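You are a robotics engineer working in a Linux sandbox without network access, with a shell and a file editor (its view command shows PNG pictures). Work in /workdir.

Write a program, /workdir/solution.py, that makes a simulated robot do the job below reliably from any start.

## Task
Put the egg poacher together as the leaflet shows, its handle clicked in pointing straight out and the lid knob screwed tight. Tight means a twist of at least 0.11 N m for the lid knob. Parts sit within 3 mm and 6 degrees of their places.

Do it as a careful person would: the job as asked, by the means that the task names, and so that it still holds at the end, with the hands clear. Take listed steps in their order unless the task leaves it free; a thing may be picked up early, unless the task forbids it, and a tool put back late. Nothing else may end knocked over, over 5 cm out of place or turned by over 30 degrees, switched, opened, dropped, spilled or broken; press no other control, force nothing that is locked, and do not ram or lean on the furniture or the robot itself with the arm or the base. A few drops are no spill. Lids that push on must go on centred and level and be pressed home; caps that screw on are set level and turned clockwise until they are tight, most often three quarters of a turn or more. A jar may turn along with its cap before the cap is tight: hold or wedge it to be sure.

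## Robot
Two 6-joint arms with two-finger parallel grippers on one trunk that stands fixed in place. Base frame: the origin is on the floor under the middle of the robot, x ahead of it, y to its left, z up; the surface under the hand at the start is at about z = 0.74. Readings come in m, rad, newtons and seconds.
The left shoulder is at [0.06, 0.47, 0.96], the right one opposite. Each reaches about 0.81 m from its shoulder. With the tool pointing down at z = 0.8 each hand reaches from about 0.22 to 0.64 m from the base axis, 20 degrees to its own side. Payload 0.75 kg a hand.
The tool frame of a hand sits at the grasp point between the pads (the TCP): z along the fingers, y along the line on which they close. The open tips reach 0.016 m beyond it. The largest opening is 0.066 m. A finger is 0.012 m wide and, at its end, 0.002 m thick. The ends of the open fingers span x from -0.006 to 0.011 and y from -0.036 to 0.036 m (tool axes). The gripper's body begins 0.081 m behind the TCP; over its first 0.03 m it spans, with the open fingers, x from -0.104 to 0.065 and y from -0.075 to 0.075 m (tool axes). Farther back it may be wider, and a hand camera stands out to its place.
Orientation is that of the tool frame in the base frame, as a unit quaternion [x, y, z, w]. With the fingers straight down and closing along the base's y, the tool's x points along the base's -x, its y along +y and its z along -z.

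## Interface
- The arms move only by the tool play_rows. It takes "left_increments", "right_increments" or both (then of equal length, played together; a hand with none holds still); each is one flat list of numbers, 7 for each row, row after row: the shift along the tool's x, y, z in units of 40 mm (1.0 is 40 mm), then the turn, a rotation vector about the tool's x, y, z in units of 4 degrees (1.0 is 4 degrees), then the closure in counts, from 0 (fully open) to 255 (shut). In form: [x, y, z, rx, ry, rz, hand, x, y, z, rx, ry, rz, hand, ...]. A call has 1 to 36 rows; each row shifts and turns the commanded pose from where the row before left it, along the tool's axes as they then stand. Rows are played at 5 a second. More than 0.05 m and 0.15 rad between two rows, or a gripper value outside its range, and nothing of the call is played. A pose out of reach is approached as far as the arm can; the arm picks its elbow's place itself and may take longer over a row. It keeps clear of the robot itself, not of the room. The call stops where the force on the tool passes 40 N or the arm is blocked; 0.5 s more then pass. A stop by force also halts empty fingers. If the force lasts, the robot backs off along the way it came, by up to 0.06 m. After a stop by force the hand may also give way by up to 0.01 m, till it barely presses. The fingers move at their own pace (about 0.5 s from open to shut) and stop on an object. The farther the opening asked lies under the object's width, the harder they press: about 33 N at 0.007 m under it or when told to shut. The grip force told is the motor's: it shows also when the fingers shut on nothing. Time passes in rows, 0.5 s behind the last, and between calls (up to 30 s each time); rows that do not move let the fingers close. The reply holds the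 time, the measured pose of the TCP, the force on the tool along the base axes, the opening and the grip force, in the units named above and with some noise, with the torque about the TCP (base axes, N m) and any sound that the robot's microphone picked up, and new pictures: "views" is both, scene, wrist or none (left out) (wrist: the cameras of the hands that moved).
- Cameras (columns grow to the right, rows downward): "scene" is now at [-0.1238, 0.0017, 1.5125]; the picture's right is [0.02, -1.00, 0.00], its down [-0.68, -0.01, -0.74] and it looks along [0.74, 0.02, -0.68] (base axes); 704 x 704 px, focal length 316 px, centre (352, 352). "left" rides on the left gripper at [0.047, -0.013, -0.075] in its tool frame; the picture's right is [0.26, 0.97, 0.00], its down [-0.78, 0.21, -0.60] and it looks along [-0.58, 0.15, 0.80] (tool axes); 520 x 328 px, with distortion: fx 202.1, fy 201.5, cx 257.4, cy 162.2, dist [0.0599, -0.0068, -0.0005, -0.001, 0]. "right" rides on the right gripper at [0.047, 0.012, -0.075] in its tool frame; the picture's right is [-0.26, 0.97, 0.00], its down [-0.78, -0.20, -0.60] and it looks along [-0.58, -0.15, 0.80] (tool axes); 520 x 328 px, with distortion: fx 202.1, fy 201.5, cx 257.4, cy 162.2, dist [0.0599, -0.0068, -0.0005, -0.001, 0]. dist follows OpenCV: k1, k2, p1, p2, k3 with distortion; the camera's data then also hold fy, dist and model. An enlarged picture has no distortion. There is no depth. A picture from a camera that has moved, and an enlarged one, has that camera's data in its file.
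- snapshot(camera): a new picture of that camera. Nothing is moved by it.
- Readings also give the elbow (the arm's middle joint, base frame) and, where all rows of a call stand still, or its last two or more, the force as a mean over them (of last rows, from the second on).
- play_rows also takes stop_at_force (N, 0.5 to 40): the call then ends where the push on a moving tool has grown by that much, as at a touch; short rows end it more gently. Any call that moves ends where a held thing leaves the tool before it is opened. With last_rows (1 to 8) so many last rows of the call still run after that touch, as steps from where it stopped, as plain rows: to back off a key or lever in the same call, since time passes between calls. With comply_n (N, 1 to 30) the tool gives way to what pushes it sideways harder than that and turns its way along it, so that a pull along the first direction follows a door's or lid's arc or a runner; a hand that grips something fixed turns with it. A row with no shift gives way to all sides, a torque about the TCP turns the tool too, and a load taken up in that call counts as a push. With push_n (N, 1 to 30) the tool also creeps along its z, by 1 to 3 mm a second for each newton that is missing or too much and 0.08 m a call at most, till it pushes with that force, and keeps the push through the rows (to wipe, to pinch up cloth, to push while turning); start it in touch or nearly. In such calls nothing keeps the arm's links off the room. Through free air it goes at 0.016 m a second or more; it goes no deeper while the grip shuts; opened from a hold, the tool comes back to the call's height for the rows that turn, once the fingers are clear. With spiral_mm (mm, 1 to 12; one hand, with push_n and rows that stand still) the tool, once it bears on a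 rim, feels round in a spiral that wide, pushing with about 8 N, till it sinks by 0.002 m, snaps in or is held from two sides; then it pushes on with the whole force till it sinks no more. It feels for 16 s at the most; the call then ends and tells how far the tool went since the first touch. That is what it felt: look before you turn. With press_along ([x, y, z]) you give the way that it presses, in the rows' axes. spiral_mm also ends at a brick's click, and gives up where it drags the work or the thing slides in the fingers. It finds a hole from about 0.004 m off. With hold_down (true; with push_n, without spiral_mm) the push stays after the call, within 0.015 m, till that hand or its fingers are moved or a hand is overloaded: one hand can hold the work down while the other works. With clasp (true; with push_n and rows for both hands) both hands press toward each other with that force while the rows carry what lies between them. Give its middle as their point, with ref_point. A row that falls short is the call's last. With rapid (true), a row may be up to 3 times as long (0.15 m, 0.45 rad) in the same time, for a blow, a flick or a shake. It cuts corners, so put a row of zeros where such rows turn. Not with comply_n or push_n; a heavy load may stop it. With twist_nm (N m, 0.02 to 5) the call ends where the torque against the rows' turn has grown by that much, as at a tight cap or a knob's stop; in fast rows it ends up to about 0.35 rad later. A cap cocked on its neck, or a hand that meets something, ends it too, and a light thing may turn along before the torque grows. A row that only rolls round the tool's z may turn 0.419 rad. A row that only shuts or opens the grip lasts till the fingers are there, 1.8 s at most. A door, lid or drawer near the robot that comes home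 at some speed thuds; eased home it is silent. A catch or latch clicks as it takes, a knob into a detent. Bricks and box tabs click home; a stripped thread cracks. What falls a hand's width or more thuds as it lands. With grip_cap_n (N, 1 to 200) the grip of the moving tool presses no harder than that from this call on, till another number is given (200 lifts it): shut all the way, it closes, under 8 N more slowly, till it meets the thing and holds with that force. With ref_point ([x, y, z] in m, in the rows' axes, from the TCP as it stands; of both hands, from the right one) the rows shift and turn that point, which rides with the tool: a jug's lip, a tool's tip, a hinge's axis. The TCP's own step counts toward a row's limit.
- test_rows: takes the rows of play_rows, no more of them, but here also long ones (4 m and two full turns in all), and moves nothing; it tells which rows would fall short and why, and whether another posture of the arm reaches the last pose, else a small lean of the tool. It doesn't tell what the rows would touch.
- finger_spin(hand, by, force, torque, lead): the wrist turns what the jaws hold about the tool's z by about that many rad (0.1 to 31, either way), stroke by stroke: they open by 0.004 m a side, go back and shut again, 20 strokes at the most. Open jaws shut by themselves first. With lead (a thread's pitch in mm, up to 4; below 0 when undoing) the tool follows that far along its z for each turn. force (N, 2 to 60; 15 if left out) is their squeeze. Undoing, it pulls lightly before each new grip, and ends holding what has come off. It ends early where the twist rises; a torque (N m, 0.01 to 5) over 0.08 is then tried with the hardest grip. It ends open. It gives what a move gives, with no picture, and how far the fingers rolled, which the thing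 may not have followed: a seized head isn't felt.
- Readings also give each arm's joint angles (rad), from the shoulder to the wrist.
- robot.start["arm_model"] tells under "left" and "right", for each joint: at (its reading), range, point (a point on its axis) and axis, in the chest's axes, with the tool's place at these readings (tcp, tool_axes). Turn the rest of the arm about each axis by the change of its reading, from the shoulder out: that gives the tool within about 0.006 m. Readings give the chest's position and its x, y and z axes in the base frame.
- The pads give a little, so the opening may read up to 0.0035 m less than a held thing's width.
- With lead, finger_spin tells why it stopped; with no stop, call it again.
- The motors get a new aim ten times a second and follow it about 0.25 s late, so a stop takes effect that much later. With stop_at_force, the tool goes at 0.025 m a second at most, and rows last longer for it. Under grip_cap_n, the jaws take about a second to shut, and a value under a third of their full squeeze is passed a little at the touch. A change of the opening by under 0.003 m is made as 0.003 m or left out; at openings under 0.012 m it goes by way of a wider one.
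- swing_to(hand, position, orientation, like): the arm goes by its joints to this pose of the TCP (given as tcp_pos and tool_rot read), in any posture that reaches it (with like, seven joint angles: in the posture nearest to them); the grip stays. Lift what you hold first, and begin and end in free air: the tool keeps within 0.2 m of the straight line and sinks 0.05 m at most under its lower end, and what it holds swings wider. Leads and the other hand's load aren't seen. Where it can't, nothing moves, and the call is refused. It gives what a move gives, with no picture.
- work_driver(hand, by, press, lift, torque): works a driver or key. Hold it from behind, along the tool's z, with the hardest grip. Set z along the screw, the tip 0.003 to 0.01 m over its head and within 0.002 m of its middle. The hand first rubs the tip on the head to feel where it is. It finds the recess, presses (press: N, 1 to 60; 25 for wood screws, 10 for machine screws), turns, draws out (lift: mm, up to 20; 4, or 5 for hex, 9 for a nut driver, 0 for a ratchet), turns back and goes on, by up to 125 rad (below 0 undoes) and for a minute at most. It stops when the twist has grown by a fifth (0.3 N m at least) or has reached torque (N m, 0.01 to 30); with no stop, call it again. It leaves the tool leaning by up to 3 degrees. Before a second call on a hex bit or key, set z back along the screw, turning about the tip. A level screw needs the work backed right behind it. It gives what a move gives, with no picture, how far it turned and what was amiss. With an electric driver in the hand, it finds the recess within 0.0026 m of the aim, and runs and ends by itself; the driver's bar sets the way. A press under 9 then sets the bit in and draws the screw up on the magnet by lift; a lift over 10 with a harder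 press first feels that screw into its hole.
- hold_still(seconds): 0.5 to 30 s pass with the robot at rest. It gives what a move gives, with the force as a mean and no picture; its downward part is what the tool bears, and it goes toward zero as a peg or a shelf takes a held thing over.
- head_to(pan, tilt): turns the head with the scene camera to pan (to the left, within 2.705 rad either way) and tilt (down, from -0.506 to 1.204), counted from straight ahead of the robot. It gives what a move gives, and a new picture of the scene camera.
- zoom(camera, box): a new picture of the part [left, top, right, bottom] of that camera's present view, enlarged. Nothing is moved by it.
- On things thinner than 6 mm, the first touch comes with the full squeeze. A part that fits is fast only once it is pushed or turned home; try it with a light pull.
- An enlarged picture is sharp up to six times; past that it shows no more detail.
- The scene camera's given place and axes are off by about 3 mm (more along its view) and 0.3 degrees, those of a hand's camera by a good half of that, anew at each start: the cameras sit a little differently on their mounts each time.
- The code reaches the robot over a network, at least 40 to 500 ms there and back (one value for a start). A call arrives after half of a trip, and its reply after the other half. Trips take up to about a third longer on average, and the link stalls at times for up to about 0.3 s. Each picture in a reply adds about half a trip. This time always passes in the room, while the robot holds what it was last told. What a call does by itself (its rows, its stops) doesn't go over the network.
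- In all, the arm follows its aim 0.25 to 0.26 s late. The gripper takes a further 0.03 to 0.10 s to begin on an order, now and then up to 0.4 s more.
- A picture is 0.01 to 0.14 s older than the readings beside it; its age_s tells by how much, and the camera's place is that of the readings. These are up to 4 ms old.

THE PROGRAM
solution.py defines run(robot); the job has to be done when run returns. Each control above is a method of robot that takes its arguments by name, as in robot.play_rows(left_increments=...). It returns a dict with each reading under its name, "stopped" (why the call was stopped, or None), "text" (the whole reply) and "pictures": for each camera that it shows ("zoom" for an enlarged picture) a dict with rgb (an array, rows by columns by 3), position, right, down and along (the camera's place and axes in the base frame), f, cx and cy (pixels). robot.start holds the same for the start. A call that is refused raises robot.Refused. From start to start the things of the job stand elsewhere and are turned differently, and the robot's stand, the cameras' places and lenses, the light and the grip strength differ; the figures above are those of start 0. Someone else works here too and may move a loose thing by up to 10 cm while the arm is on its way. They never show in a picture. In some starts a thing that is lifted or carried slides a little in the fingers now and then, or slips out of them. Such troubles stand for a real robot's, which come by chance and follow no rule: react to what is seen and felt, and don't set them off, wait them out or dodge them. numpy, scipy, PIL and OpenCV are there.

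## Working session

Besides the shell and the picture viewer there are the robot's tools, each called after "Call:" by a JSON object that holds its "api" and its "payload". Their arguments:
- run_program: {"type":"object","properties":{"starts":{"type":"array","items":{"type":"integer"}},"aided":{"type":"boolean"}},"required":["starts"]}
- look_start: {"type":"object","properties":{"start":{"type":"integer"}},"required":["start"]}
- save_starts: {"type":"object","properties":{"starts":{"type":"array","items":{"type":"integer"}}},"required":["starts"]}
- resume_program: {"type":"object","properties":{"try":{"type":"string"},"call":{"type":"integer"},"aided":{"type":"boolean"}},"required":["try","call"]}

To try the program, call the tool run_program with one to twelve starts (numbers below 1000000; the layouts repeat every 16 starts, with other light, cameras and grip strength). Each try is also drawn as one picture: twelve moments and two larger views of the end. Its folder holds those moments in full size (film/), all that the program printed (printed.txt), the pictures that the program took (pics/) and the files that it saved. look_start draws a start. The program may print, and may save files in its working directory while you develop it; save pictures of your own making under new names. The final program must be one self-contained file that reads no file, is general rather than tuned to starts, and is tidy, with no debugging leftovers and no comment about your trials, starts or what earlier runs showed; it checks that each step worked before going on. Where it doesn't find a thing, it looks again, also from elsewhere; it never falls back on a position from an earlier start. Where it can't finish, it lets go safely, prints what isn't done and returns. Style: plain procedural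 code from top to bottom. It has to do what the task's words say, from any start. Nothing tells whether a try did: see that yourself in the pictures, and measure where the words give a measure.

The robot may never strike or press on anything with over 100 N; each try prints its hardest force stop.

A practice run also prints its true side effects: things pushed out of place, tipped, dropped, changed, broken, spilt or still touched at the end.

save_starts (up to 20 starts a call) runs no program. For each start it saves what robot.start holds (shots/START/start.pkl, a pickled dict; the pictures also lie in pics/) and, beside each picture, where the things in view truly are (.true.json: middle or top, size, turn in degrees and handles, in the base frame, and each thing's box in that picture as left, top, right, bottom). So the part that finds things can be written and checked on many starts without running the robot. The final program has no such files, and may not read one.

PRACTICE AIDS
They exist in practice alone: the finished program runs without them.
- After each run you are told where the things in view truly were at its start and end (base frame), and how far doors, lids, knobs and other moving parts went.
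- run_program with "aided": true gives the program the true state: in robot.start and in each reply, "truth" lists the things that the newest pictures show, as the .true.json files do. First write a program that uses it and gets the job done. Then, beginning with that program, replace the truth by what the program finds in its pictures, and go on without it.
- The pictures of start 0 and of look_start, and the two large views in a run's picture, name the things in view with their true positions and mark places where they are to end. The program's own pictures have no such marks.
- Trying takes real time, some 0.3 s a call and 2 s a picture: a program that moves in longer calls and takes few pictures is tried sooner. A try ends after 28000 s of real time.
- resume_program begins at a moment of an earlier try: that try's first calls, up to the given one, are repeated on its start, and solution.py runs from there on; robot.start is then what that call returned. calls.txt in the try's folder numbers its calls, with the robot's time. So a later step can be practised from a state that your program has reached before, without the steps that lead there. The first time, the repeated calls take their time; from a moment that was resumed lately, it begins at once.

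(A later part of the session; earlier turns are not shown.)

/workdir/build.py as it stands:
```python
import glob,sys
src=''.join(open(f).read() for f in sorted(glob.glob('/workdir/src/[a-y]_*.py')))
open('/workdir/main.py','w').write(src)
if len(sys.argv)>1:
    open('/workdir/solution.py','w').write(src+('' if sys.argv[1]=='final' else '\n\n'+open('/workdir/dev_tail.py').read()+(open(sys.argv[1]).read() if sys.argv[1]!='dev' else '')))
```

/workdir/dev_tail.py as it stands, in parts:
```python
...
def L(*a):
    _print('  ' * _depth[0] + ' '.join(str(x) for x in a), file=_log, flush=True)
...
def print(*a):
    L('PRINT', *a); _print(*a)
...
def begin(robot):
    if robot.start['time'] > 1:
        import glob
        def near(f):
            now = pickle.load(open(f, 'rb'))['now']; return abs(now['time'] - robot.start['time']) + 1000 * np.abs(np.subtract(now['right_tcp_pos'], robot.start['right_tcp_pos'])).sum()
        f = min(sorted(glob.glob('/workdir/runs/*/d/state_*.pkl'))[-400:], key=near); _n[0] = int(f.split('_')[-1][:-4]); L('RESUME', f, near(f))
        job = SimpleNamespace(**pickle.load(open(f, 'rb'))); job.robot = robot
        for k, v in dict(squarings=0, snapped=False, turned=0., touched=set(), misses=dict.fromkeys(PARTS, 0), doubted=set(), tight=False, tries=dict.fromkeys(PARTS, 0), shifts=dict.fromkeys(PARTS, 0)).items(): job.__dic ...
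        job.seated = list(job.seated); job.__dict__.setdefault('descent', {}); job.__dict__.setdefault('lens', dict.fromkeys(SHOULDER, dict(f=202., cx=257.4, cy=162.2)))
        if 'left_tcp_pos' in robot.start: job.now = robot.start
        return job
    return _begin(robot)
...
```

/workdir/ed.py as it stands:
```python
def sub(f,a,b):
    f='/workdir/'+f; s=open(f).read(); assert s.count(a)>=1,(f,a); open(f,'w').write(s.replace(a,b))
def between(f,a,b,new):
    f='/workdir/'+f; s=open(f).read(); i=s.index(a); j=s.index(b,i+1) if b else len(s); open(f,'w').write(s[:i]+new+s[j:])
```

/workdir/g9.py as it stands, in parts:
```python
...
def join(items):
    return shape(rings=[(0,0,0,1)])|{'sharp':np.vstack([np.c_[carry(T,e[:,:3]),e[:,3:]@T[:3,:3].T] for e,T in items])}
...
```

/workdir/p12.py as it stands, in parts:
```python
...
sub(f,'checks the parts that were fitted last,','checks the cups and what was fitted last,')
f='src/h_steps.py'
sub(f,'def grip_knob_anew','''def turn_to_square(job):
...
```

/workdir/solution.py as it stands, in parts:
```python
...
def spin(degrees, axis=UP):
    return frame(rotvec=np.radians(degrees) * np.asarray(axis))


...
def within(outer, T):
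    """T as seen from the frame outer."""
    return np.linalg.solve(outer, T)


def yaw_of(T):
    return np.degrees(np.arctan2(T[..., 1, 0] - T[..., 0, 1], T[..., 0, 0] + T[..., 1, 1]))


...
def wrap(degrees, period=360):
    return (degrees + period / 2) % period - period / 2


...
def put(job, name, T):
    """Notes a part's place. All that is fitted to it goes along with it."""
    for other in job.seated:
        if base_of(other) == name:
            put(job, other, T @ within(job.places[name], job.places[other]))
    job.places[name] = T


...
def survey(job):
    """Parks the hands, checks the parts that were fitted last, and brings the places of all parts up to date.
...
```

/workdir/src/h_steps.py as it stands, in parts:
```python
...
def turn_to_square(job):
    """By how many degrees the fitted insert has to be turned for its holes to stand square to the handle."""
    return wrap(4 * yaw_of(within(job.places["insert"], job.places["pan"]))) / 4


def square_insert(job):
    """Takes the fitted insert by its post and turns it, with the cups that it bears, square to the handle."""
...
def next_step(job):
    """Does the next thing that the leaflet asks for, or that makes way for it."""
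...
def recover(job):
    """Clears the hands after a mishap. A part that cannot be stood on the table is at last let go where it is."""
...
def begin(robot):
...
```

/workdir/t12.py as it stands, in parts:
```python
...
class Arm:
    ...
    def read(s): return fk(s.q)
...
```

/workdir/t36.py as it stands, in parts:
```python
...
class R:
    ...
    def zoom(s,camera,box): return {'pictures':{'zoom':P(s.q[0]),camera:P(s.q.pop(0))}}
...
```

```bash
cd /workdir && cat src/e_arms.py
```

```text
# ---------------------------------------------------------------- the arms

DOWN = spin(180, [0, 1, 0])
REACH = 0.592
OPEN = 66 * MM
LEAN_PLAY = np.radians(2.5) ** 2 * np.eye(2)
PADS = np.array([4, 0, 10]) * MM
PARKED = {"left": frame([0.22, 0.55, 1.05]) @ DOWN, "right": frame([0.22, -0.58, 1.05]) @ DOWN}


class Mishap(Exception):
    """A step has not gone as it should."""


def act(job, control, **arguments):
    job.now = getattr(job.robot, control)(**arguments)
    job.snapped |= "heard: snap" in job.now["text"]
    return job.now


def read_pose(job, hand):
    return frame(job.now[hand + "_tcp_pos"], Rotation.from_quat(job.now[hand + "_tool_rot"]).as_rotvec())


def arm_of(hand, T):
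    """From the shoulder to the wrist, for one or many poses of the tool."""
    return T[..., :3, 3] - 0.2 * T[..., :3, 2] - SHOULDER[hand]


def bearing(hand, T):
    arm = arm_of(hand, T)
    return np.degrees(np.arctan2(arm[..., 1], arm[..., 0]))


def roll_of(hand, T):
    """About how far the wrist's last joint is turned, in degrees."""
    return wrap(bearing(hand, T) - yaw_of(T @ DOWN))


def slopes(hand, T):
    """How steeply, in rad, the line from the shoulder to the wrist rises, and how steeply the forearm does."""
    arm = arm_of(hand, T)
    line = np.arcsin(unit(arm)[2])
    return line, line - np.arccos(min(np.linalg.norm(arm) / 0.606, 1))


def lean_axes(hand, T):
    """The two axes round which the hand leans from where it is read: the wrist's hinge and the forearm."""
    out, slope = heading(bearing(hand, T)), slopes(hand, T)[1]
    return np.c_[np.cross(UP, out), np.cos(slope) * out + np.sin(slope) * UP]


def true_pose(job, hand, read):
    return moved(read, turn=lean_axes(hand, read) @ job.lean[hand])


def tool(job, hand):
    return true_pose(job, hand, read_pose(job, hand))


def within_reach(hand, T, reach=REACH):
    """A pose of the tool, leant outward as far as the arm needs to get there."""
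    for _ in range(80):
        if np.linalg.norm(arm_of(hand, T)) <= reach:
            break
        T = moved(T, turn=np.radians(0.5) * unit(np.cross(T[:3, 2], arm_of(hand, T))))
    return T


def to_read(job, hand, T):
    """What the readings say when the tool truly is at T."""
    return within_reach(hand, moved(T, turn=-lean_axes(hand, T) @ job.lean[hand]))


def play(job, hand, steps, **options):
    """Plays steps (shift and turn in the tool's axes) with the hand's present grip."""
    grip = round(255 * (1 - job.opening[hand] / OPEN))
    rows = [[*step[:3] / 0.04, *np.degrees(step[3:]) / 4, grip] for step in np.array(steps, float)]
    for first in range(0, len(rows), 36):
        flat = [float(value) for row in rows[first:first + 36] for value in row]
        if act(job, "play_rows", views="none", **{hand + "_increments": flat}, **options)["stopped"]:
            return job.now["stopped"]
    return None


def path(hand, start, end, pace):
    """The poses of the rows on a straight line. The wrist unwinds the way that keeps it within its range, and the
    rows are shorter where the arm is nearly stretched and the elbow would have to whip round."""
    twist = yaw_of(within(start, end))
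    unwound = roll_of(hand, end) - roll_of(hand, start) - wrap(bearing(hand, end) - bearing(hand, start))
    twist += 360 * round((unwound - twist) / 360)
    swing, shift = gap(np.eye(4), within(start, end) @ spin(-twist))[3:], end[:3, 3] - start[:3, 3]

    def poses(shares):
        return np.array([moved(start @ frame(rotvec=s * swing) @ spin(s * twist), s * shift) for s in shares])

    shares = np.linspace(0, 1, 21)
    bend = np.arccos(np.minimum(np.linalg.norm(arm_of(hand, poses(shares)), axis=1) / 0.606, 0.99))
    even = max(np.linalg.norm(shift) / pace, np.hypot(np.linalg.norm(swing), np.radians(twist)) / 0.11, 0.01) / 20
    rows = np.r_[0, np.cumsum(np.maximum(np.abs(np.diff(np.log(bend))) / 0.08, even))]
    return poses(np.interp(np.linspace(0, rows[-1], 2 + int(rows[-1]))[1:], rows, shares))


def follow(job, hand, goals, pace=25 * MM):
    """Moves the tool from where it is along straight lines through some poses."""
    poses = [read_pose(job, hand)]
    for goal in goals:
        poses += list(path(hand, poses[-1], to_read(job, hand, goal), pace))
    stopped = play(job, hand, [gap(np.eye(4), within(a, b)) for a, b in zip(poses, poses[1:] + poses[-1:])])
    if stopped:
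        raise Mishap(f"the {hand} hand was stopped: {stopped}")


def set_fingers(job, hand, opening):
    job.opening[hand] = min(opening, OPEN)
    play(job, hand, np.zeros((4, 6)))
    return job.now[hand + "_opening"]


def rise_to(job, hand, goal):
    """Moves up to a pose, and once more if the soft joints have left the tool far below it."""
    follow(job, hand, [goal], 10 * MM)
    if tool(job, hand)[2, 3] < goal[2, 3] - 10 * MM:
        follow(job, hand, [goal], 10 * MM)


def slant(hand, T):
    """The line on which to come down to a pose of the tool: from a little farther out, so that the shoulder and the
    elbow both keep turning."""
    return UP + np.clip(-np.tan(slopes(hand, T)).mean(), 0, 0.12) * heading(bearing(hand, T))


def step_down(job, hand, goal):
    """Moves the tool a little way down to a pose. Tells whether something bears it there. The joints' friction shows
    as an upward force too, so the most that has shown in the first stretch of the way down is left out."""
    follow(job, hand, [goal], 8 * MM)
    force, top, free = job.now[hand + "_ft_force"][2], *job.descent[hand]
    if top - tool(job, hand)[2, 3] > 30 * MM and free > -np.inf:
        return force > free + 4
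    job.descent[hand] = top, max(free, force)
    return force > 14


def lower(job, hand, goal, way):
    """Comes down onto a pose along a line. The soft joints are true only while none of them turns back, so it
    goes in steps that all lead down, each putting right most of what is left aside. Tells how far off it ends."""
    job.descent[hand] = tool(job, hand)[2, 3], -np.inf
    for _ in range(24):
        error = gap(true_pose(job, hand, to_read(job, hand, goal)), tool(job, hand))
        height, aside = error[2], error[:3] - error[2] * way / way[2]
        depth = np.clip(0.3 * height, 2.5 * MM, 12 * MM)
        shift, turn = (0.7, 0.2) if height < 15 * MM else (0.9, 0.8)
        if height < 1.2 * MM or step_down(job, hand, moved(tool(job, hand), -shift * aside - depth * way / way[2],
                                                           -turn * error[3:])):
            break
    return gap(goal, tool(job, hand))[:3]


def sink(job, hand, most):
    """Lets the tool go on down, by so much at most. Tells whether it has come to be borne."""
    floor, way = tool(job, hand)[2, 3] - most, slant(hand, tool(job, hand))
    for _ in range(10 + int(most / (2 * MM))):
        if step_down(job, hand, moved(tool(job, hand), -2.5 * MM * way)):
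            return True
        if tool(job, hand)[2, 3] < floor:
            break
    return False


def posts_at(part, T):
    """The room that a part takes up at a pose, as upright posts (x, y, top, r) in the base frame."""
    tops, feet = carry(T, part.posts[:, :3]), carry(T, part.posts[:, :3] * [1, 1, 0])
    top = np.maximum(tops[:, 2], feet[:, 2]) + part.posts[:, 3] * np.sin(np.radians(tilt_of(T)))
    return np.c_[(tops + feet)[:, :2] / 2, top, part.posts[:, 3]]


def posts_round(job, *but):
    """The posts of everything on the table but some parts."""
    return np.vstack([posts_at(BOARD, job.board)]
                     + [posts_at(PARTS[name], T) for name, T in job.places.items() if name not in but])


def travel(job, hand, goal, pace=25 * MM):
    """Takes the tool, and what it holds, up, across and down to a pose, just clear of all that stands on the way."""
    here, name = tool(job, hand), job.held[hand]
    load = np.vstack([FINGERTIPS.points] + ([carry(job.grasp[hand], PARTS[name].points)] if name else []))
    hang = max(-(load @ T[2, :3]).min() for T in (here, *path(hand, here, goal, pace)))
    posts, line = posts_round(job, name), np.linspace(here[:2, 3], goal[:2, 3], 20)
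    apart = np.linalg.norm(posts[:, None, :2] - line, axis=2).min(1) - posts[:, 3]
    level = posts[apart < 0.06 + np.linalg.norm(load, axis=1).max(), 2].max(initial=BOARD_TOP) + hang + 30 * MM
    follow(job, hand, [moved(T, max(level - T[2, 3], 0) * UP) for T in (here, goal)] + [goal], pace)


def park(job, hand):
    if np.linalg.norm(gap(tool(job, hand), PARKED[hand])[:3]) > 0.04:
        here = tool(job, hand)
        follow(job, hand, [moved(here, max(0.95 - here[2, 3], 0) * UP), PARKED[hand]], 35 * MM)
        job.lean_spread[hand] += LEAN_PLAY


# ---------------------------------------------------------------- the hands' cameras

def camera_frame(pic):
    axes = np.c_[pic["right"], pic["down"], pic["along"]]
    return frame(pic["position"], Rotation.from_matrix(axes).as_rotvec())


def measure_mount(job, hand, pic):
    """Notes where the camera is said to sit on the hand, and where the open fingertips in its picture show it to."""
    pic, read = prepare(pic), read_pose(job, hand)
    job.lens[hand] = {key: pic[key] for key in ("f", "cx", "cy")}
    job.mount_told[hand] = within(read, camera_frame(pic))
    tips = locate(pic, FINGERTIPS, [read], 4 * MM, loose(2, 0.15, 0.15))
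    job.mount[hand] = within(tips.pose if tips.score > FAIR else read, camera_frame(pic))


def place_camera(job, hand, pic):
    pic["tool"] = true_pose(job, hand, pic["read"])
    pic["right"], pic["down"], pic["along"], pic["position"] = (pic["tool"] @ job.mount[hand])[:3].T


def hand_picture(job, hand, points=None):
    """A picture from a hand's camera, enlarged round some points if they are given and close together. It holds the
    camera's and the tool's true poses, and leaves out the fingers."""
    box = np.array([0, 0, 520, 328])
    if points is not None:
        lens = {**job.lens[hand], "read": read_pose(job, hand)}
        place_camera(job, hand, lens)
        pixels = np.clip(project(lens, points), box[:2], box[2:])
        half = np.maximum((np.ptp(pixels, axis=0) / 2 + 12) / box[2:], 0.17).max() * box[2:]
        middle = np.clip((pixels.min(0) + pixels.max(0)) / 2, half, box[2:] - half)
        box = np.r_[middle - half, middle + half] if half[0] < 210 else box
    if box[2] - box[0] < 520:
        pic = prepare(job.robot.zoom(camera=hand, box=[float(v) for v in box])["pictures"]["zoom"])
    else:
        pic = prepare(job.robot.snapshot(camera=hand)["pictures"][hand])
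    pic["read"] = camera_frame(pic) @ np.linalg.inv(job.mount_told[hand])
    place_camera(job, hand, pic)
    for side in (1, -1):
        corners = (np.array(FINGER_HULL) * MM + [0, job.now[hand + "_opening"] / 2, 0]) * [1, side, 1]
        blot(pic, pic["free"], carry(pic["tool"], np.vstack([np.linspace(a, b, 8) for a in corners for b in corners])))
    return pic


def learn_lean(job, hand, pic, fit, known, doubt):
    """Corrects the hand's lean by how a part of known tilt (within doubt, in rad) shows in its picture."""
    axes = lean_axes(hand, pic["read"])[:2]
    spread = job.lean_spread[hand] + np.radians(0.4) ** 2 * np.eye(2)
    gain = spread @ axes.T @ np.linalg.inv(axes @ spread @ axes.T + 4 * fit.spread[3:5, 3:5] + doubt ** 2 * np.eye(2))
    job.lean[hand] = job.lean[hand] + gain @ np.cross(fit.pose[:3, 2], known[:3, 2])[:2]
    job.lean_spread[hand] = spread - gain @ axes @ spread
    seen = within(pic["tool"], fit.pose)
    place_camera(job, hand, pic)
    return pic["tool"] @ seen


def core_of(part, T):
    """The points of a part that matter most for gripping it or fitting it."""
    return carry(T, part.points[part.points[:, 0] < 45 * MM] if part is HANDLE else part.points)


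def sight(job, hand, name, finely=False):
    """Measures a part's place with a hand's camera, which also tells how the hand leans.
    A fitted part is found along with the pan and the rest, and then measured by itself.
    A standing cup keeps about the turn that the scene camera has shown, for its tab hardly shows from above."""
    pic = hand_picture(job, hand, core_of(PARTS[name], job.places[name]) if finely else None)
    whole = "pan" if name in job.seated else name
    part, known = assembly(job, pic) if whole == "pan" else PARTS[whole], job.places[whole]
    covers = covers_of(job, whole, job.seated if whole == "pan" else ())
    level = tilt_of(known) < 0.5
    turn = 1 if level and part is CUP else 4
    while True:
        unsure = job.lean_spread[hand].trace() > np.radians(2) ** 2
        leans = np.radians(grid(3.5, 3.5, 3.5).reshape(-1, 3)) if unsure else np.zeros((1, 3))
        guesses = [moved(moved(pic["tool"], turn=lean) @ within(pic["tool"], known), up * MM * UP)
                   for lean in leans for up in range(-12, 13, 4)]
        spread = loose(8, 3 if unsure or not level else 1.5, turn, 4)
        fit = locate(pic, part, guesses, 20 * MM, spread, covers, 16 if unsure else 7)
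        if unsure or fit.score > 0.58:
            break
        job.lean_spread[hand] += LEAN_PLAY
    if part.radius < 50 * MM and turn > 1 and not finely:
        fit = best_turn(pic, part, fit, spread, covers)
    if fit.score < 0.42:
        raise Mishap(f"the {name} is not where it was")
    T = fit.pose
    if part is not HANDLE and part is not KNOB:
        T = learn_lean(job, hand, pic, fit, known, (0.25 if level else 1.5) * MM / part.radius)
    if level:
        T = levelled(refine(pic, part, T, levelled(T), loose(3, 0.15, 0.75 * turn), covers, (3, 2, 2)).pose)
    put(job, whole, T)
    if whole == "pan" and job.seated:
        single_out(job, pic, name)


def sight_load(job, hand):
    """Measures how the held part sits in the fingers. The pads square it up, so it can mainly pivot and slide.
    The farther a fit has it slid, the better that fit must be, for other parts' edges show through the lid.
    A cup held by its tab's edges can swivel too; its turn is that which puts the hidden tab between the pads."""
    name = job.held[hand]
    pic = hand_picture(job, hand, core_of(PARTS[name], tool(job, hand) @ job.grasp[hand]))
    axes, T = pic["tool"][:3, :3], pic["tool"] @ job.grasp[hand]
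    pads = carry(pic["tool"], PADS)
    mapping = np.block([[axes, np.cross(axes.T, T[:3, 3] - pads).T], [np.zeros((3, 3)), axes]])
    spread = mapping @ np.diag(np.r_[np.array([2, 0.5, 2]) * MM, np.radians([0.7, 2.5, 1.5])] ** 2) @ mapping.T
    fit = refine(pic, PARTS[name], T, T, spread)
    for pivots, margin in (((-5, 0, 5), 1.1), (range(-30, 31, 5), 1.25)):
        if fit.score < SURE:
            slid = [pic["tool"] @ frame(PADS + down * MM * UP) @ spin(pivot, [0, 1, 0]) @ frame(-PADS) @ job.grasp[hand]
                    for down in range(-12, 13, 3) for pivot in pivots]
            other = locate(pic, PARTS[name], slid, 6 * MM, spread, keep=8)
            slide = abs(gap(T, other.pose)[:3] @ axes[:, 2])
            fit = other if merit(other) > (margin + slide / (14 * MM)) * merit(fit) else fit
    if fit.score < 0.35:
        raise Mishap(f"the {name} does not show in the {hand} hand")
    by_tab_edges = name in CUPS and 12 * MM < job.now[hand + "_opening"] < 18 * MM
    swivelled = [within(pic["tool"], fit.pose) @ spin(a) for a in (np.arange(-15, 15, 0.5) if by_tab_edges else [0])]
    job.grasp[hand] = min(swivelled, key=lambda grasp: abs(carry(grasp, TAB * MM)[1]))
```

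```bash
cd /workdir && cat src/f_plans.py; sed -n 1,200p src/a_poses.py
```

```text
# ---------------------------------------------------------------- choosing grips and places

HANDLE_SEAT = frame(np.array([117.3, 0, 22.6]) * MM)
FROM_BELOW = (-150, -135, -120, 120, 135, 150)
GRIPPER = np.array([(x, y, z) for z, xs, ys in [(16, (-2, 10), (0, 2)), (6, (-4, 12), (0, 6)), (-4, (-5, 13), (0, 10)),
                                                (-14, (-7, 4, 15), (0, 14)), (-28, (-12, 3, 18), (0, 20)),
                                                (-42, (-17, 2, 21), (0, 26)), (-81, (-104, -50, 10, 65), (-10, 42))]
                    for x in xs for y in ys]) * MM


def grips(name):
    """The ways to take a part: the tool's poses in the part's frame, the part's width there and each way's cost."""
    part, tilts = PARTS[name], range(-10, 46, 5)
    if part is PAN:
        ways = [(100 * heading(a) + 53 * UP, a + turn, tilt, 3, 0)
                for a in range(30, 331, 10) for turn in (90, -90) for tilt in range(0, 31, 10)]
    elif part is HANDLE:
        ways = [((2, 0, 24), 180, tilt, 22.5, 0) for tilt in range(-30, 31, 10)]
    elif part is CUP:
        ways = [(TAB, a, tilt, 3.2 if a % 180 else 16, 0 if a % 180 else 3)
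                for a in (0, 90, 180, 270) for tilt in range(-30, 31, 5)]
        ways += [(28 * heading(a) + 25 * UP, a + turn, tilt, 6.5, 12)
                 for a in range(60, 301, 30) for turn in (90, -90) for tilt in (-15, 0, 15)]
        ways += [(13 * UP, a, tilt, 50.5, 0) for a in range(0, 360, 15) for tilt in FROM_BELOW]
    elif part is KNOB:
        ways = [(16 * UP - 4 * heading(a) * (abs(tilt) < 40), a, tilt, 41, 0)
                for a in range(15, 360, 30) for tilt in (*range(-60, 61, 15), *FROM_BELOW)]
    else:
        height, width = (20, 18) if part is INSERT else (48, 28)
        ways = [((0, 0, height), a, tilt, width, 0) for a in range(0, 360, 15) for tilt in tilts]
    poses = [frame(np.array(point) * MM) @ spin(turn) @ spin(-tilt, [0, 1, 0]) @ DOWN @ frame(-PADS)
             for point, turn, tilt, _, _ in ways]
    return np.array(poses), np.array([way[3] for way in ways]) * MM, np.array([way[4] for way in ways])


def strain(job, hand, poses, openings, posts):
    """How awkward each pose of the tool is: too far, too near, leaning, twisted or close to things."""
    arm = arm_of(hand, poses) + 35 * MM * UP
    far = np.linalg.norm(arm, axis=-1) + 0.2 * job.lean[hand][0]
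    cost = (np.maximum(far - 0.575, 0) / (7 * MM)) ** 2 + (np.maximum(0.2 - np.hypot(*arm.T[:2]).T, 0) / 0.01) ** 2
    roll = np.abs(roll_of(hand, poses))
    cost += ((180 - tilt_of(poses)) / 20) ** 2 + (roll / 150) ** 2 + (np.maximum(roll - 150, 0) / 3) ** 2
    for side in (1, -1):
        hull = (GRIPPER + np.asarray(openings)[..., None, None] * [0, 0.5, 0]) * [1, side, 1]
        points = hull @ np.swapaxes(poses[..., :3, :3], -1, -2) + poses[..., None, :3, 3]
        clear = points[..., 2] - surface_under(job, points)
        for x, y, top, radius in posts:
            beside = np.hypot(points[..., 0] - x, points[..., 1] - y) - radius
            clear = np.minimum(clear, np.maximum(beside, points[..., 2] - top))
        cost += (np.maximum(6 * MM - clear.min(-1), 0) / (1.5 * MM)) ** 2
    return cost


def seats(job, name):
    """The poses in which a part is assembled as the leaflet shows, all equally good."""
    pan = job.places["pan"]
    if name == "handle":
        return np.array([pan @ HANDLE_SEAT])
    if name == "insert":
        return np.array([pan @ frame(42.5 * MM * UP) @ spin(a) for a in range(0, 360, 90)])
    if name in CUPS:
        holes = [job.places["insert"] @ spin(a) @ frame([52 * MM, 0, -22 * MM]) for a in range(45, 360, 90)]
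        filled = [job.places[cup][:3, 3] for cup in CUPS if cup in job.seated and cup != name]
        return np.array([T for T in holes if all(np.linalg.norm(T[:3, 3] - point) > 0.03 for point in filled)])
    base = pan @ frame(51 * MM * UP) if name == "lid" else job.places["lid"] @ frame(55 * MM * UP)
    return np.array([base @ spin(a) for a in range(0, 360, 15)])


def obstacles(job, name, T):
    """The posts that the fingers must keep off when a part is at T. Over the pan, the pan itself is not one."""
    x, y, z = (T - job.places["pan"])[:3, 3]
    over_pan = np.hypot(x, y) < (0.125 if z > 15 * MM else 0.09)
    return posts_round(job, name, *(["pan", *job.seated] if over_pan else []))


def choose_grip(job, hand, name, goals, upright=False, here=None):
    """The easiest way for a hand to take a part, from its place or from here, to one of the goals: its cost, the
    tool's pose in the part's frame, the part's width in the fingers and the goal. Upright asks for the tool to be
    along the part's axis. The pan is best drawn by that side of its rim which goes ahead."""
    poses, widths, costs = grips(name)
    here, openings = job.places[name] if here is None else here, widths + 14 * MM
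    costs = costs + strain(job, hand, here @ poses, openings, obstacles(job, name, here))
    costs = costs + upright * 100 * (180 - tilt_of(poses))
    if name == "pan":
        costs = costs - 4 * unit(poses[:, :2, 3]) @ unit(within(here, goals[0])[:2, 3])
    best = np.argsort(costs)[:40]
    ends = strain(job, hand, goals[:, None] @ poses[best], openings[best], obstacles(job, name, goals[0]))
    turning = (wrap(yaw_of(goals) - yaw_of(here)) / 120) ** 2
    total = costs[best] + ends + turning[:, None]
    goal, way = np.unravel_index(total.argmin(), total.shape)
    return SimpleNamespace(cost=total.min(), pose=poses[best[way]], width=widths[best[way]], goal=goals[goal])


def room(own, shifts, posts):
    """The least distance in plan between some posts, moved by each of the shifts, and other posts."""
    apart = own[:, None, :2] + shifts[:, None, None, :2] - posts[:, :2]
    return (np.linalg.norm(apart, axis=-1) - own[:, None, 3] - posts[:, 3]).min((1, 2))


def from_shoulder(hand, points):
    return np.linalg.norm((points - SHOULDER[hand])[..., :2], axis=-1)


def crowding(job, name, room_to):
    """What the things round about add to the cost of some choices, and for each part whether it is to be cleared
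    away for them. room_to gives each choice's distance to the posts of a thing."""
    cost, in_the_way = 1000 * (room_to("board", posts_at(BOARD, job.board)) < 8 * MM), {}
    for other, T in job.places.items():
        if other != name and not (name == "pan" and other in job.seated):
            small = PARTS[other].radius < 50 * MM and other not in job.seated
            clearing = 5 if small and PARTS[name].radius > 50 * MM else 25 if name == "pan" else np.inf
            wanted = (30 if name != "pan" else 24 if small else 14) * MM
            tight = (np.maximum(wanted - room_to(other, posts_at(PARTS[other], T)), 0) / (2 * MM)) ** 2
            cost, in_the_way[other] = cost + np.minimum(tight, clearing), tight > clearing
    return cost, in_the_way


def work_spot(job):
    """Where on the board the right hand can work on the pan from above: the pan's pose there, the parts to be
    cleared away first, and the room to be kept free for it. It stays where it is unless much is gained."""
    pan = job.places["pan"]
    shifts = grid(0.25, 0.25, 4 * MM).reshape(-1, 3)
    far, way = from_shoulder("right", pan[:3, 3] + shifts), np.linalg.norm(shifts, axis=1)
    fit = (inside_board(job, pan[:3, 3] + shifts) > 72 * MM) & (far < 0.56) & (way > 15 * MM) | (way == 0)
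    shifts, far, way = shifts[fit], far[fit], way[fit]
    body, handle = posts_at(PAN, pan), posts_at(HANDLE, pan @ HANDLE_SEAT)

    def room_to(other, posts):
        passing = np.min([room(body, share * shifts, posts) for share in (0.25, 0.5, 0.75, 1)], axis=0)
        passing[way == 0] = 1
        if other == "handle":
            return np.minimum(passing, room(body, shifts, posts[:1]) - 14 * MM)
        if other == "board":
            return passing
        return np.minimum(passing, room(handle, shifts, posts) - (other == "lid") * 8 * MM)

    cost, in_the_way = crowding(job, "pan", room_to)
    drawing = (way > 0) * (6 + 5 * job.shifts["pan"])
    best = np.argmin(cost + (np.maximum(far - 0.495, 0) / 0.012) ** 2 + 20 * way + drawing)
    shift = np.r_[shifts[best], 0]
    kept_free = np.vstack([body + share * shift for share in (0, 0.5, 1)] + [handle + shift])
    return moved(pan, shifts[best]), [other for other in in_the_way if in_the_way[other][best]], kept_free


def righted(T):
    """The turn in which to put down a part that lies as T. One that is upside down can only be laid on its side."""
    return moved(T, -T[:3, 3], np.radians(85) * unit(np.cross(T[:3, 2], UP))) if tilt_of(T) > 110 else np.eye(4)


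def free_spot(job, hand, name, kept_free=()):
    """Where a hand can stand a part within the right hand's reach: the part's poses there and the small parts to be
    cleared away first."""
    part, here = PARTS[name], carry(job.places[name], PARTS[name].middle)
    big = part.radius > 50 * MM
    spots = (WORK_AREA + grid(0.26, 0.55, 8 * MM)).reshape(-1, 3)
    edge = inside_board(job, spots)
    flat = (edge > (45 if big else 30) * MM) | (edge < -part.radius - 10 * MM)
    spots = spots[flat & (spots[:, 0] > 0.265 + part.radius) & (spots[:, 1] > -0.56)]
    own = np.array([[0, 0, 0, part.radius]])
    easy, scale = (0.58, 0.028) if big else (0.52, 0.015)
    cost = 8 * np.linalg.norm(spots - here, axis=1)
    for arm in {hand, "right"}:
        far = from_shoulder(arm, spots)
        cost += (np.maximum(far - easy, 0) / scale) ** 2 + (np.maximum(0.28 - far, 0) / 0.01) ** 2
    if len(kept_free):
        cost += (np.maximum(32 * MM - room(own, spots, kept_free), 0) / (2 * MM)) ** 2
    tight, in_the_way = crowding(job, name, lambda other, posts: room(own, spots, posts))
    best = np.argmin(cost + tight)
    level, turned = float(surface_under(job, spots[best])), righted(job.places[name])
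    goals = np.array([resting(part, spin(a) @ turned, spots[best], level) for a in range(0, 360, 15)])
    return goals, [other for other in in_the_way if in_the_way[other][best]]
"""Puts the egg poacher together: handle, insert, four cups, lid and knob, in the leaflet's order.

The parts are found by fitting their edges to the cameras' pictures. The pan is drawn to where the right hand can work
on it from above, and the left hand passes over what lies out of the right hand's reach. Before each step the table
is looked over anew, so that whatever has been moved, has slipped or has not gone home is taken up again.
"""
from contextlib import suppress
from types import SimpleNamespace

import cv2
import numpy as np
from scipy.spatial.transform import Rotation

MM = 0.001
UP = np.array([0.0, 0.0, 1.0])
TABLE = 0.74
BOARD_TOP = TABLE + 12 * MM
SHOULDER = {"left": np.array([0.06, 0.47, 0.96]), "right": np.array([0.06, -0.47, 0.96])}


# ---------------------------------------------------------------- poses

def unit(v):
    return v / np.maximum(np.linalg.norm(v, axis=-1, keepdims=True), 1e-12)


def frame(position=(0, 0, 0), rotvec=(0, 0, 0)):
    T = np.eye(4)
    T[:3, :3] = Rotation.from_rotvec(rotvec).as_matrix()
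    T[:3, 3] = position
    return T


def spin(degrees, axis=UP):
    return frame(rotvec=np.radians(degrees) * np.asarray(axis))


def heading(degrees):
    return np.array([np.cos(np.radians(degrees)), np.sin(np.radians(degrees)), 0.0])


def carry(T, points):
    return np.asarray(points, float) @ T[:3, :3].T + T[:3, 3]


def moved(T, shift=(0, 0, 0), turn=(0, 0, 0)):
    """T shifted, and turned about its own origin, both in the outer axes."""
    out = frame(T[:3, 3] + shift, turn)
    out[:3, :3] = out[:3, :3] @ T[:3, :3]
    return out


def gap(A, B):
    """The shift and the turn, in one vector, that move A to B."""
    return np.r_[B[:3, 3] - A[:3, 3], Rotation.from_matrix(B[:3, :3] @ A[:3, :3].T).as_rotvec()]


def within(outer, T):
    """T as seen from the frame outer."""
    return np.linalg.solve(outer, T)


def yaw_of(T):
    return np.degrees(np.arctan2(T[..., 1, 0] - T[..., 0, 1], T[..., 0, 0] + T[..., 1, 1]))


def tilt_of(T):
    return np.degrees(np.arccos(np.clip(T[..., 2, 2], -1, 1)))


def levelled(T):
    return frame(T[:3, 3]) @ spin(yaw_of(T))


def wrap(degrees, period=360):
    return (degrees + period / 2) % period - period / 2
```

```bash
cd /workdir && grep -n "STATE\|^> " runs/027_start43/log.txt | head -80; ls runs/*/d/state_*.pkl | wc -l; ls runs/*/d/state_*.pkl | sort | tail -400 | head -1
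```

```text
2:> survey
3:  STATE 1 real 2s
24:> shift cup 4 
30:> clear_hands
35:> survey
36:  STATE 18 real 53s
42:> shift cup 4 
90:> survey
91:  STATE 57 real 107s
97:> draw_pan [ 487.9 -146.2  752.8] yaw -89.5 ax [0. 0.]
126:> survey
127:  STATE 83 real 162s
131:> click_in_handle
162:> clear_hands
167:> survey
168:  STATE 109 real 195s
174:> click_in_handle
240:> survey
241:  STATE 157 real 279s
249:> shift insert
297:> survey
298:  STATE 194 real 320s
308:> shift insert
355:> survey
356:  STATE 232 real 374s
366:> put_on insert
434:> let_go right
438:> survey
439:  STATE 285 real 443s
447:> put_on cup 1
512:> let_go right
516:> survey
517:  STATE 335 real 512s
527:> put_on cup 4
593:> let_go right
597:> survey
598:  STATE 386 real 578s
610:> put_on cup 3
678:> let_go right
682:> survey
683:  STATE 439 real 680s
697:> shift cup 2
741:> survey
742:  STATE 473 real 725s
758:> put_on cup 2
828:> let_go right
832:> survey
833:  STATE 529 real 815s
849:> put_on lid
912:> let_go right
916:> survey
917:  STATE 576 real 897s
925:> put_on knob
991:> tighten_knob
1038:> survey
1039:  STATE 666 real 1394s
988
runs/026_start22/d/state_73.pkl
```

```bash
cd /workdir && python3 - <<'E'
from ed import *
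sub('src/h_steps.py','''    return wrap(4 * yaw_of(within(job.places["insert"], job.places["pan"]))) / 4
''','''    return wrap(yaw_of(within(job.places["insert"], job.places["pan"])), 90)
''')
sub('dev_tail.py',"sorted(glob.glob('/workdir/runs/*/d/state_*.pkl'))[-400:]","sorted(glob.glob('/workdir/runs/*/d/state_*.pkl'))[-700:]")
E
cat > x11.py <<'E'

_tts = turn_to_square
def turn_to_square(job):
    return _tts(job) + _last.get('bias', 0)
def _all(job, tag):
    job.robot.zoom(camera='scene', box=[100., 100., 600., 600.])
    L('TRUTH', tag, f'measured {_tts(job):.2f}', ' '.join(f"{t['name'].split()[-1]}{t['centre']}y{t['yaw']}t{t['tilt']}" for t in _last.get('truth', [])))
def _misturn(job, a):
    _last['bias'] = a; square_insert(job); _last['bias'] = 0; job.squarings = 0
    put(job, 'insert', job.places['insert'] @ spin(_tts(job)))
def _go(job, n, until=lambda: False):
    for _ in range(n):
        try:
            survey(job); _all(job, 'step')
            if until(): break
            next_step(job)
        except Mishap as m:
            print(m); recover(job)
def _run(robot):
    job = begin(robot)
    survey(job); _all(job, 'start')
    _misturn(job, 5)
    _go(job, 4, lambda: abs(_tts(job)) < 2)
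    _misturn(job, -4.5)
    survey(job); _all(job, 'misturned')
    job.squarings = 4
    next_step(job)
    put(job, 'insert', job.places['insert'] @ spin(_tts(job)))
    job.squarings = 0
    _go(job, 9, lambda: job.tight)
E
python3 build.py x11.py; python3 -c "import ast;ast.parse(open('solution.py').read())"
```

```text
(no output)
```

Call:
{"api": "resume_program", "payload": {"try": "027_start43", "call": 529, "aided": true}}

```text
start 43: the program ran to its end; ended at 1152 s after 227 calls; force stops 0; side effects: none; picture: runs/045_start43/film.png
truly, at the start (base frame, m): poacher insert middle [0.629, 0.301, 0.766], turned 12.0 degrees; poaching cup middle [0.337, 0.099, 0.762], turned -47.0 degrees; poaching cup middle [0.372, 0.243, 0.767], turned -66.0 degrees; poaching cup middle [0.43, -0.087, 0.774], turned -148.0 degrees; poaching cup middle [0.336, -0.1, 0.762], turned -13.0 degrees; glass poacher lid middle [0.642, -0.448, 0.784], turned 135.0 degrees; lid knob middle [0.342, -0.254, 0.754], turned -112.0 degrees; pan handle middle [0.425, -0.338, 0.775], turned -90.0 degrees; poacher pan middle [0.59, -0.038, 0.781], turned -90.0 degrees; beech pastry board middle [0.55, -0.07, 0.756], turned -90.0 degrees
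truly, at the end (base frame, m): poacher insert middle [0.487, -0.153, 0.808], turned -1.0 degrees; poaching cup middle [0.524, -0.19, 0.795], turned -43.0 degrees; poaching cup middle [0.525, -0.116, 0.795], turned 48.0 degrees; poaching cup middle [0.451, -0.116, 0.795], turned 136.0 degrees; poaching cup middle [0.45, -0.19, 0.795], turned -136.0 degrees; glass poacher lid middle [0.488, -0.153, 0.836], turned 142.0 degrees; lid knob middle [0.488, -0.153, 0.872], turned -109.0 degrees; pan handle middle [0.487, -0.338, 0.791], turned -90.0 degrees; pepper pot middle [0.305, -0.755, 0.773], turned -90.0 degrees; salt pot middle [0.305, -0.835, 0.773], turned -90.0 degrees
```

```bash
cd /workdir && grep -n "TRUTH\|^> \|single\|sits\|PRINT\|STATE" runs/045_start43/log.txt | cut -c1-420 | sed 's/board.*//' | head -150
```

```text
2:> survey
3:  STATE 529 real 676s
6:    > single_out  pan
7:      single pan 0.74 [-3.5 -1.1  0.   0.5]
9:  > single_out  insert
10:    single insert 0.76 [ 2.5  0.7 -0.  -0.5]
12:    d/001_sits_cup1 score 0.89 True [-0.3 -0.7 -0.  -0.1  0.1  1.9]
14:    d/002_sits_cup4 score 0.91 True [ 0.3 -0.3 -0.  -0.1 -0.   1.5]
16:    d/003_sits_cup3 score 0.88 True [-0.3 -0.3 -0.   0.1  0.1 -1.8]
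18:    d/004_sits_cup2 score 0.93 True [ 1.  -0.9 -0.  -0.2 -0.   2.8]
19:TRUTH start measured 0.67 insert[0.49, -0.151, 0.808]y-1.0t0 cup[0.526, -0.189, 0.795]y-43.0t0 cup[0.528, -0.116, 0.795]y47.0t0 cup[0.454, -0.114, 0.795]y136.0t0 cup[0.452, -0.188, 0.795]y-137.0t0 lid[0.642, -0.448, 0.784]y135.0t7 knob[0.342, -0.254, 0.754]y-112.0t0 handle[0.488, -0.336, 0.791]y-89.0t0 pot[0.305, -0.755, 0.773]y-90.0t0
20:> square_insert
24:      > single_out  insert
25:        single insert 0.86 [-0.  0. -0. -0.]
29:      > single_out  insert
30:        single insert 0.87 [-0.  0. -0.  0.]
50:> survey
51:  STATE 552 real 740s
54:    > single_out  pan
55:      single pan 0.74 [ 0.2 -0.9  0.  -3.3]
57:  > single_out  insert
58:    single insert 0.76 [-1.4  0.4  0.   3.1]
60:    d/007_sits_cup1 score 0.89 True [ 0.3 -1.  -0.  -0.1  0.2  2.2]
62:    d/008_sits_cup4 score 0.92 True [ 0.3 -0.3 -0.  -0.2  0.   1. ]
64:    d/009_sits_cup3 score 0.88 True [-0.4 -0.3 -0.   0.1  0.  -2.4]
66:    d/010_sits_cup2 score 0.93 True [ 0.6 -0.5 -0.  -0.2 -0.   2.4]
67:TRUTH step measured -3.17 insert[0.489, -0.151, 0.808]y3.0t0 cup[0.527, -0.186, 0.795]y-39.0t0 cup[0.524, -0.112, 0.795]y51.0t0 cup[0.45, -0.117, 0.795]y139.0t0 cup[0.453, -0.19, 0.795]y-133.0t0 lid[0.642, -0.448, 0.784]y135.0t7 knob[0.342, -0.254, 0.754]y-112.0t0 handle[0.488, -0.336, 0.791]y-89.0t0 pot[0.305, -0.755, 0.773]y-90.0t0
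68:> square_insert
72:      > single_out  insert
73:        single insert 0.86 [ 0.  0. -0.  0.]
77:      > single_out  insert
78:        single insert 0.83 [ 0.  0. -0. -0.]
98:> survey
99:  STATE 575 real 805s
102:    > single_out  pan
103:      single pan 0.73 [ 0.1 -0.3  0.1 -0.7]
105:  > single_out  insert
106:    single insert 0.88 [-0.9 -0.4  0.   1.6]
108:    d/013_sits_cup1 score 0.89 True [ 0.2 -1.  -0.  -0.1  0.1  2.7]
110:    d/014_sits_cup4 score 0.92 True [ 0.3 -0.2 -0.  -0.2  0.   0.9]
112:    d/015_sits_cup3 score 0.89 True [-0.4 -0.4 -0.   0.1  0.1 -1.2]
114:    d/016_sits_cup2 score 0.93 True [ 0.6 -0.7 -0.  -0.2  0.   2.4]
115:TRUTH step measured -1.61 insert[0.488, -0.152, 0.808]y1.0t0 cup[0.526, -0.188, 0.795]y-40.0t0 cup[0.523, -0.114, 0.795]y50.0t0 cup[0.45, -0.116, 0.795]y138.0t0 cup[0.451, -0.19, 0.795]y-134.0t0 lid[0.642, -0.448, 0.784]y135.0t7 knob[0.342, -0.254, 0.754]y-112.0t0 handle[0.488, -0.336, 0.791]y-89.0t0 pot[0.305, -0.755, 0.773]y-90.0t0
116:> square_insert
120:      > single_out  insert
121:        single insert 0.88 [-0. -0.  0. -0.]
125:      > single_out  insert
126:        single insert 0.85 [ 0.  0. -0.  0.]
146:> survey
147:  STATE 598 real 877s
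150:    > single_out  pan
151:      single pan 0.73 [-1.  -0.3  0.  -0.1]
153:  > single_out  insert
154:    single insert 0.89 [-0.1 -0.4 -0.1 -0.1]
156:    d/019_sits_cup1 score 0.89 True [ 0.1 -1.  -0.  -0.1  0.1  2. ]
158:    d/020_sits_cup4 score 0.92 True [ 0.4 -0.4 -0.  -0.2  0.   0.9]
160:    d/021_sits_cup3 score 0.88 True [-0.5 -0.3 -0.   0.1  0.1 -1.8]
162:    d/022_sits_cup2 score 0.92 True [ 0.6 -0.7 -0.  -0.1 -0.   2.5]
163:TRUTH misturned measured 0.13 insert[0.487, -0.152, 0.808]y-1.0t0 cup[0.524, -0.189, 0.795]y-42.0t0 cup[0.524, -0.115, 0.795]y48.0t0 cup[0.45, -0.115, 0.795]y136.0t0 cup[0.45, -0.189, 0.795]y-136.0t0 lid[0.642, -0.448, 0.784]y135.0t7 knob[0.342, -0.254, 0.754]y-112.0t0 handle[0.487, -0.336, 0.791]y-89.0t0 pot[0.305, -0.755, 0.773]y-90.0t0
164:> put_on lid
168:      > single_out  pan
169:        single pan 0.71 [-0.9  0.3  0.   0.2]
173:      > single_out  pan
174:        single pan 0.71 [-0.3  0.4 -0.   0.1]
226:> let_go right
230:> survey
231:  STATE 645 real 961s
234:    > single_out  pan
235:      single pan 0.71 [-1.1 -0.2 -0.  -0. ]
237:  > single_out  insert
238:    single insert 0.81 [ 0.2 -0.1  0.  -0.2]
240:    d/031_sits_cup1 score 0.00 True [ 0.1 -1.1 -0.  -0.2 -0.   2.5]
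242:    d/032_sits_cup4 score 0.00 True [ 0.3 -0.3 -0.  -0.1  0.1  0.8]
244:    d/033_sits_cup3 score 0.00 True [-0.5 -0.5 -0.  -0.1  0.1 -1.9]
246:    d/034_sits_cup2 score 0.00 True [ 0.6 -0.7 -0.  -0.1  0.   2.3]
248:    d/035_sits_lid score 0.70 True [-0.6 -0.8 -0.  -0.3 -0.   0.4]
249:TRUTH step measured 0.17 insert[0.487, -0.152, 0.808]y-1.0t0 cup[0.524, -0.189, 0.795]y-42.0t0 cup[0.524, -0.115, 0.795]y48.0t0 cup[0.45, -0.115, 0.795]y136.0t0 cup[0.45, -0.189, 0.795]y-136.0t0 lid[0.487, -0.152, 0.836]y148.0t0 knob[0.342, -0.254, 0.754]y-112.0t0 handle[0.487, -0.336, 0.791]y-89.0t0 pot[0.305, -0.755, 0.773]y-90.0t0
250:> put_on knob
254:      > single_out  lid
255:        single lid 0.76 [0.1 0.1 0.1 0. ]
259:      > single_out  lid
260:        single lid 0.78 [0.1 0.  0.  0. ]
315:> tighten_knob
380:> survey
381:  STATE 752 real 1582s
384:    > single_out  pan
385:      single pan 0.72 [-1.3 -1.1  0.  -0.1]
387:  > single_out  insert
388:    single insert 0.78 [0.4 1.1 0.  0. ]
389:  > single_out  lid
390:    single lid 0.70 [-0.   0.4  0.1  0.1]
392:    d/043_sits_knob score 0.77 True [ 0.3  0.1  0.   0.  -0.1 -3.3]
393:TRUTH step measured 0.14 insert[0.487, -0.153, 0.808]y-1.0t0 cup[0.524, -0.19, 0.795]y-43.0t0 cup[0.525, -0.116, 0.795]y48.0t0 cup[0.451, -0.116, 0.795]y136.0t0 cup[0.45, -0.19, 0.795]y-136.0t0 lid[0.488, -0.153, 0.836]y142.0t0 knob[0.488, -0.153, 0.872]y-109.0t0 handle[0.487, -0.338, 0.791]y-90.0t0 pot[0.305, -0.755, 0.773]y-90.0t0
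```

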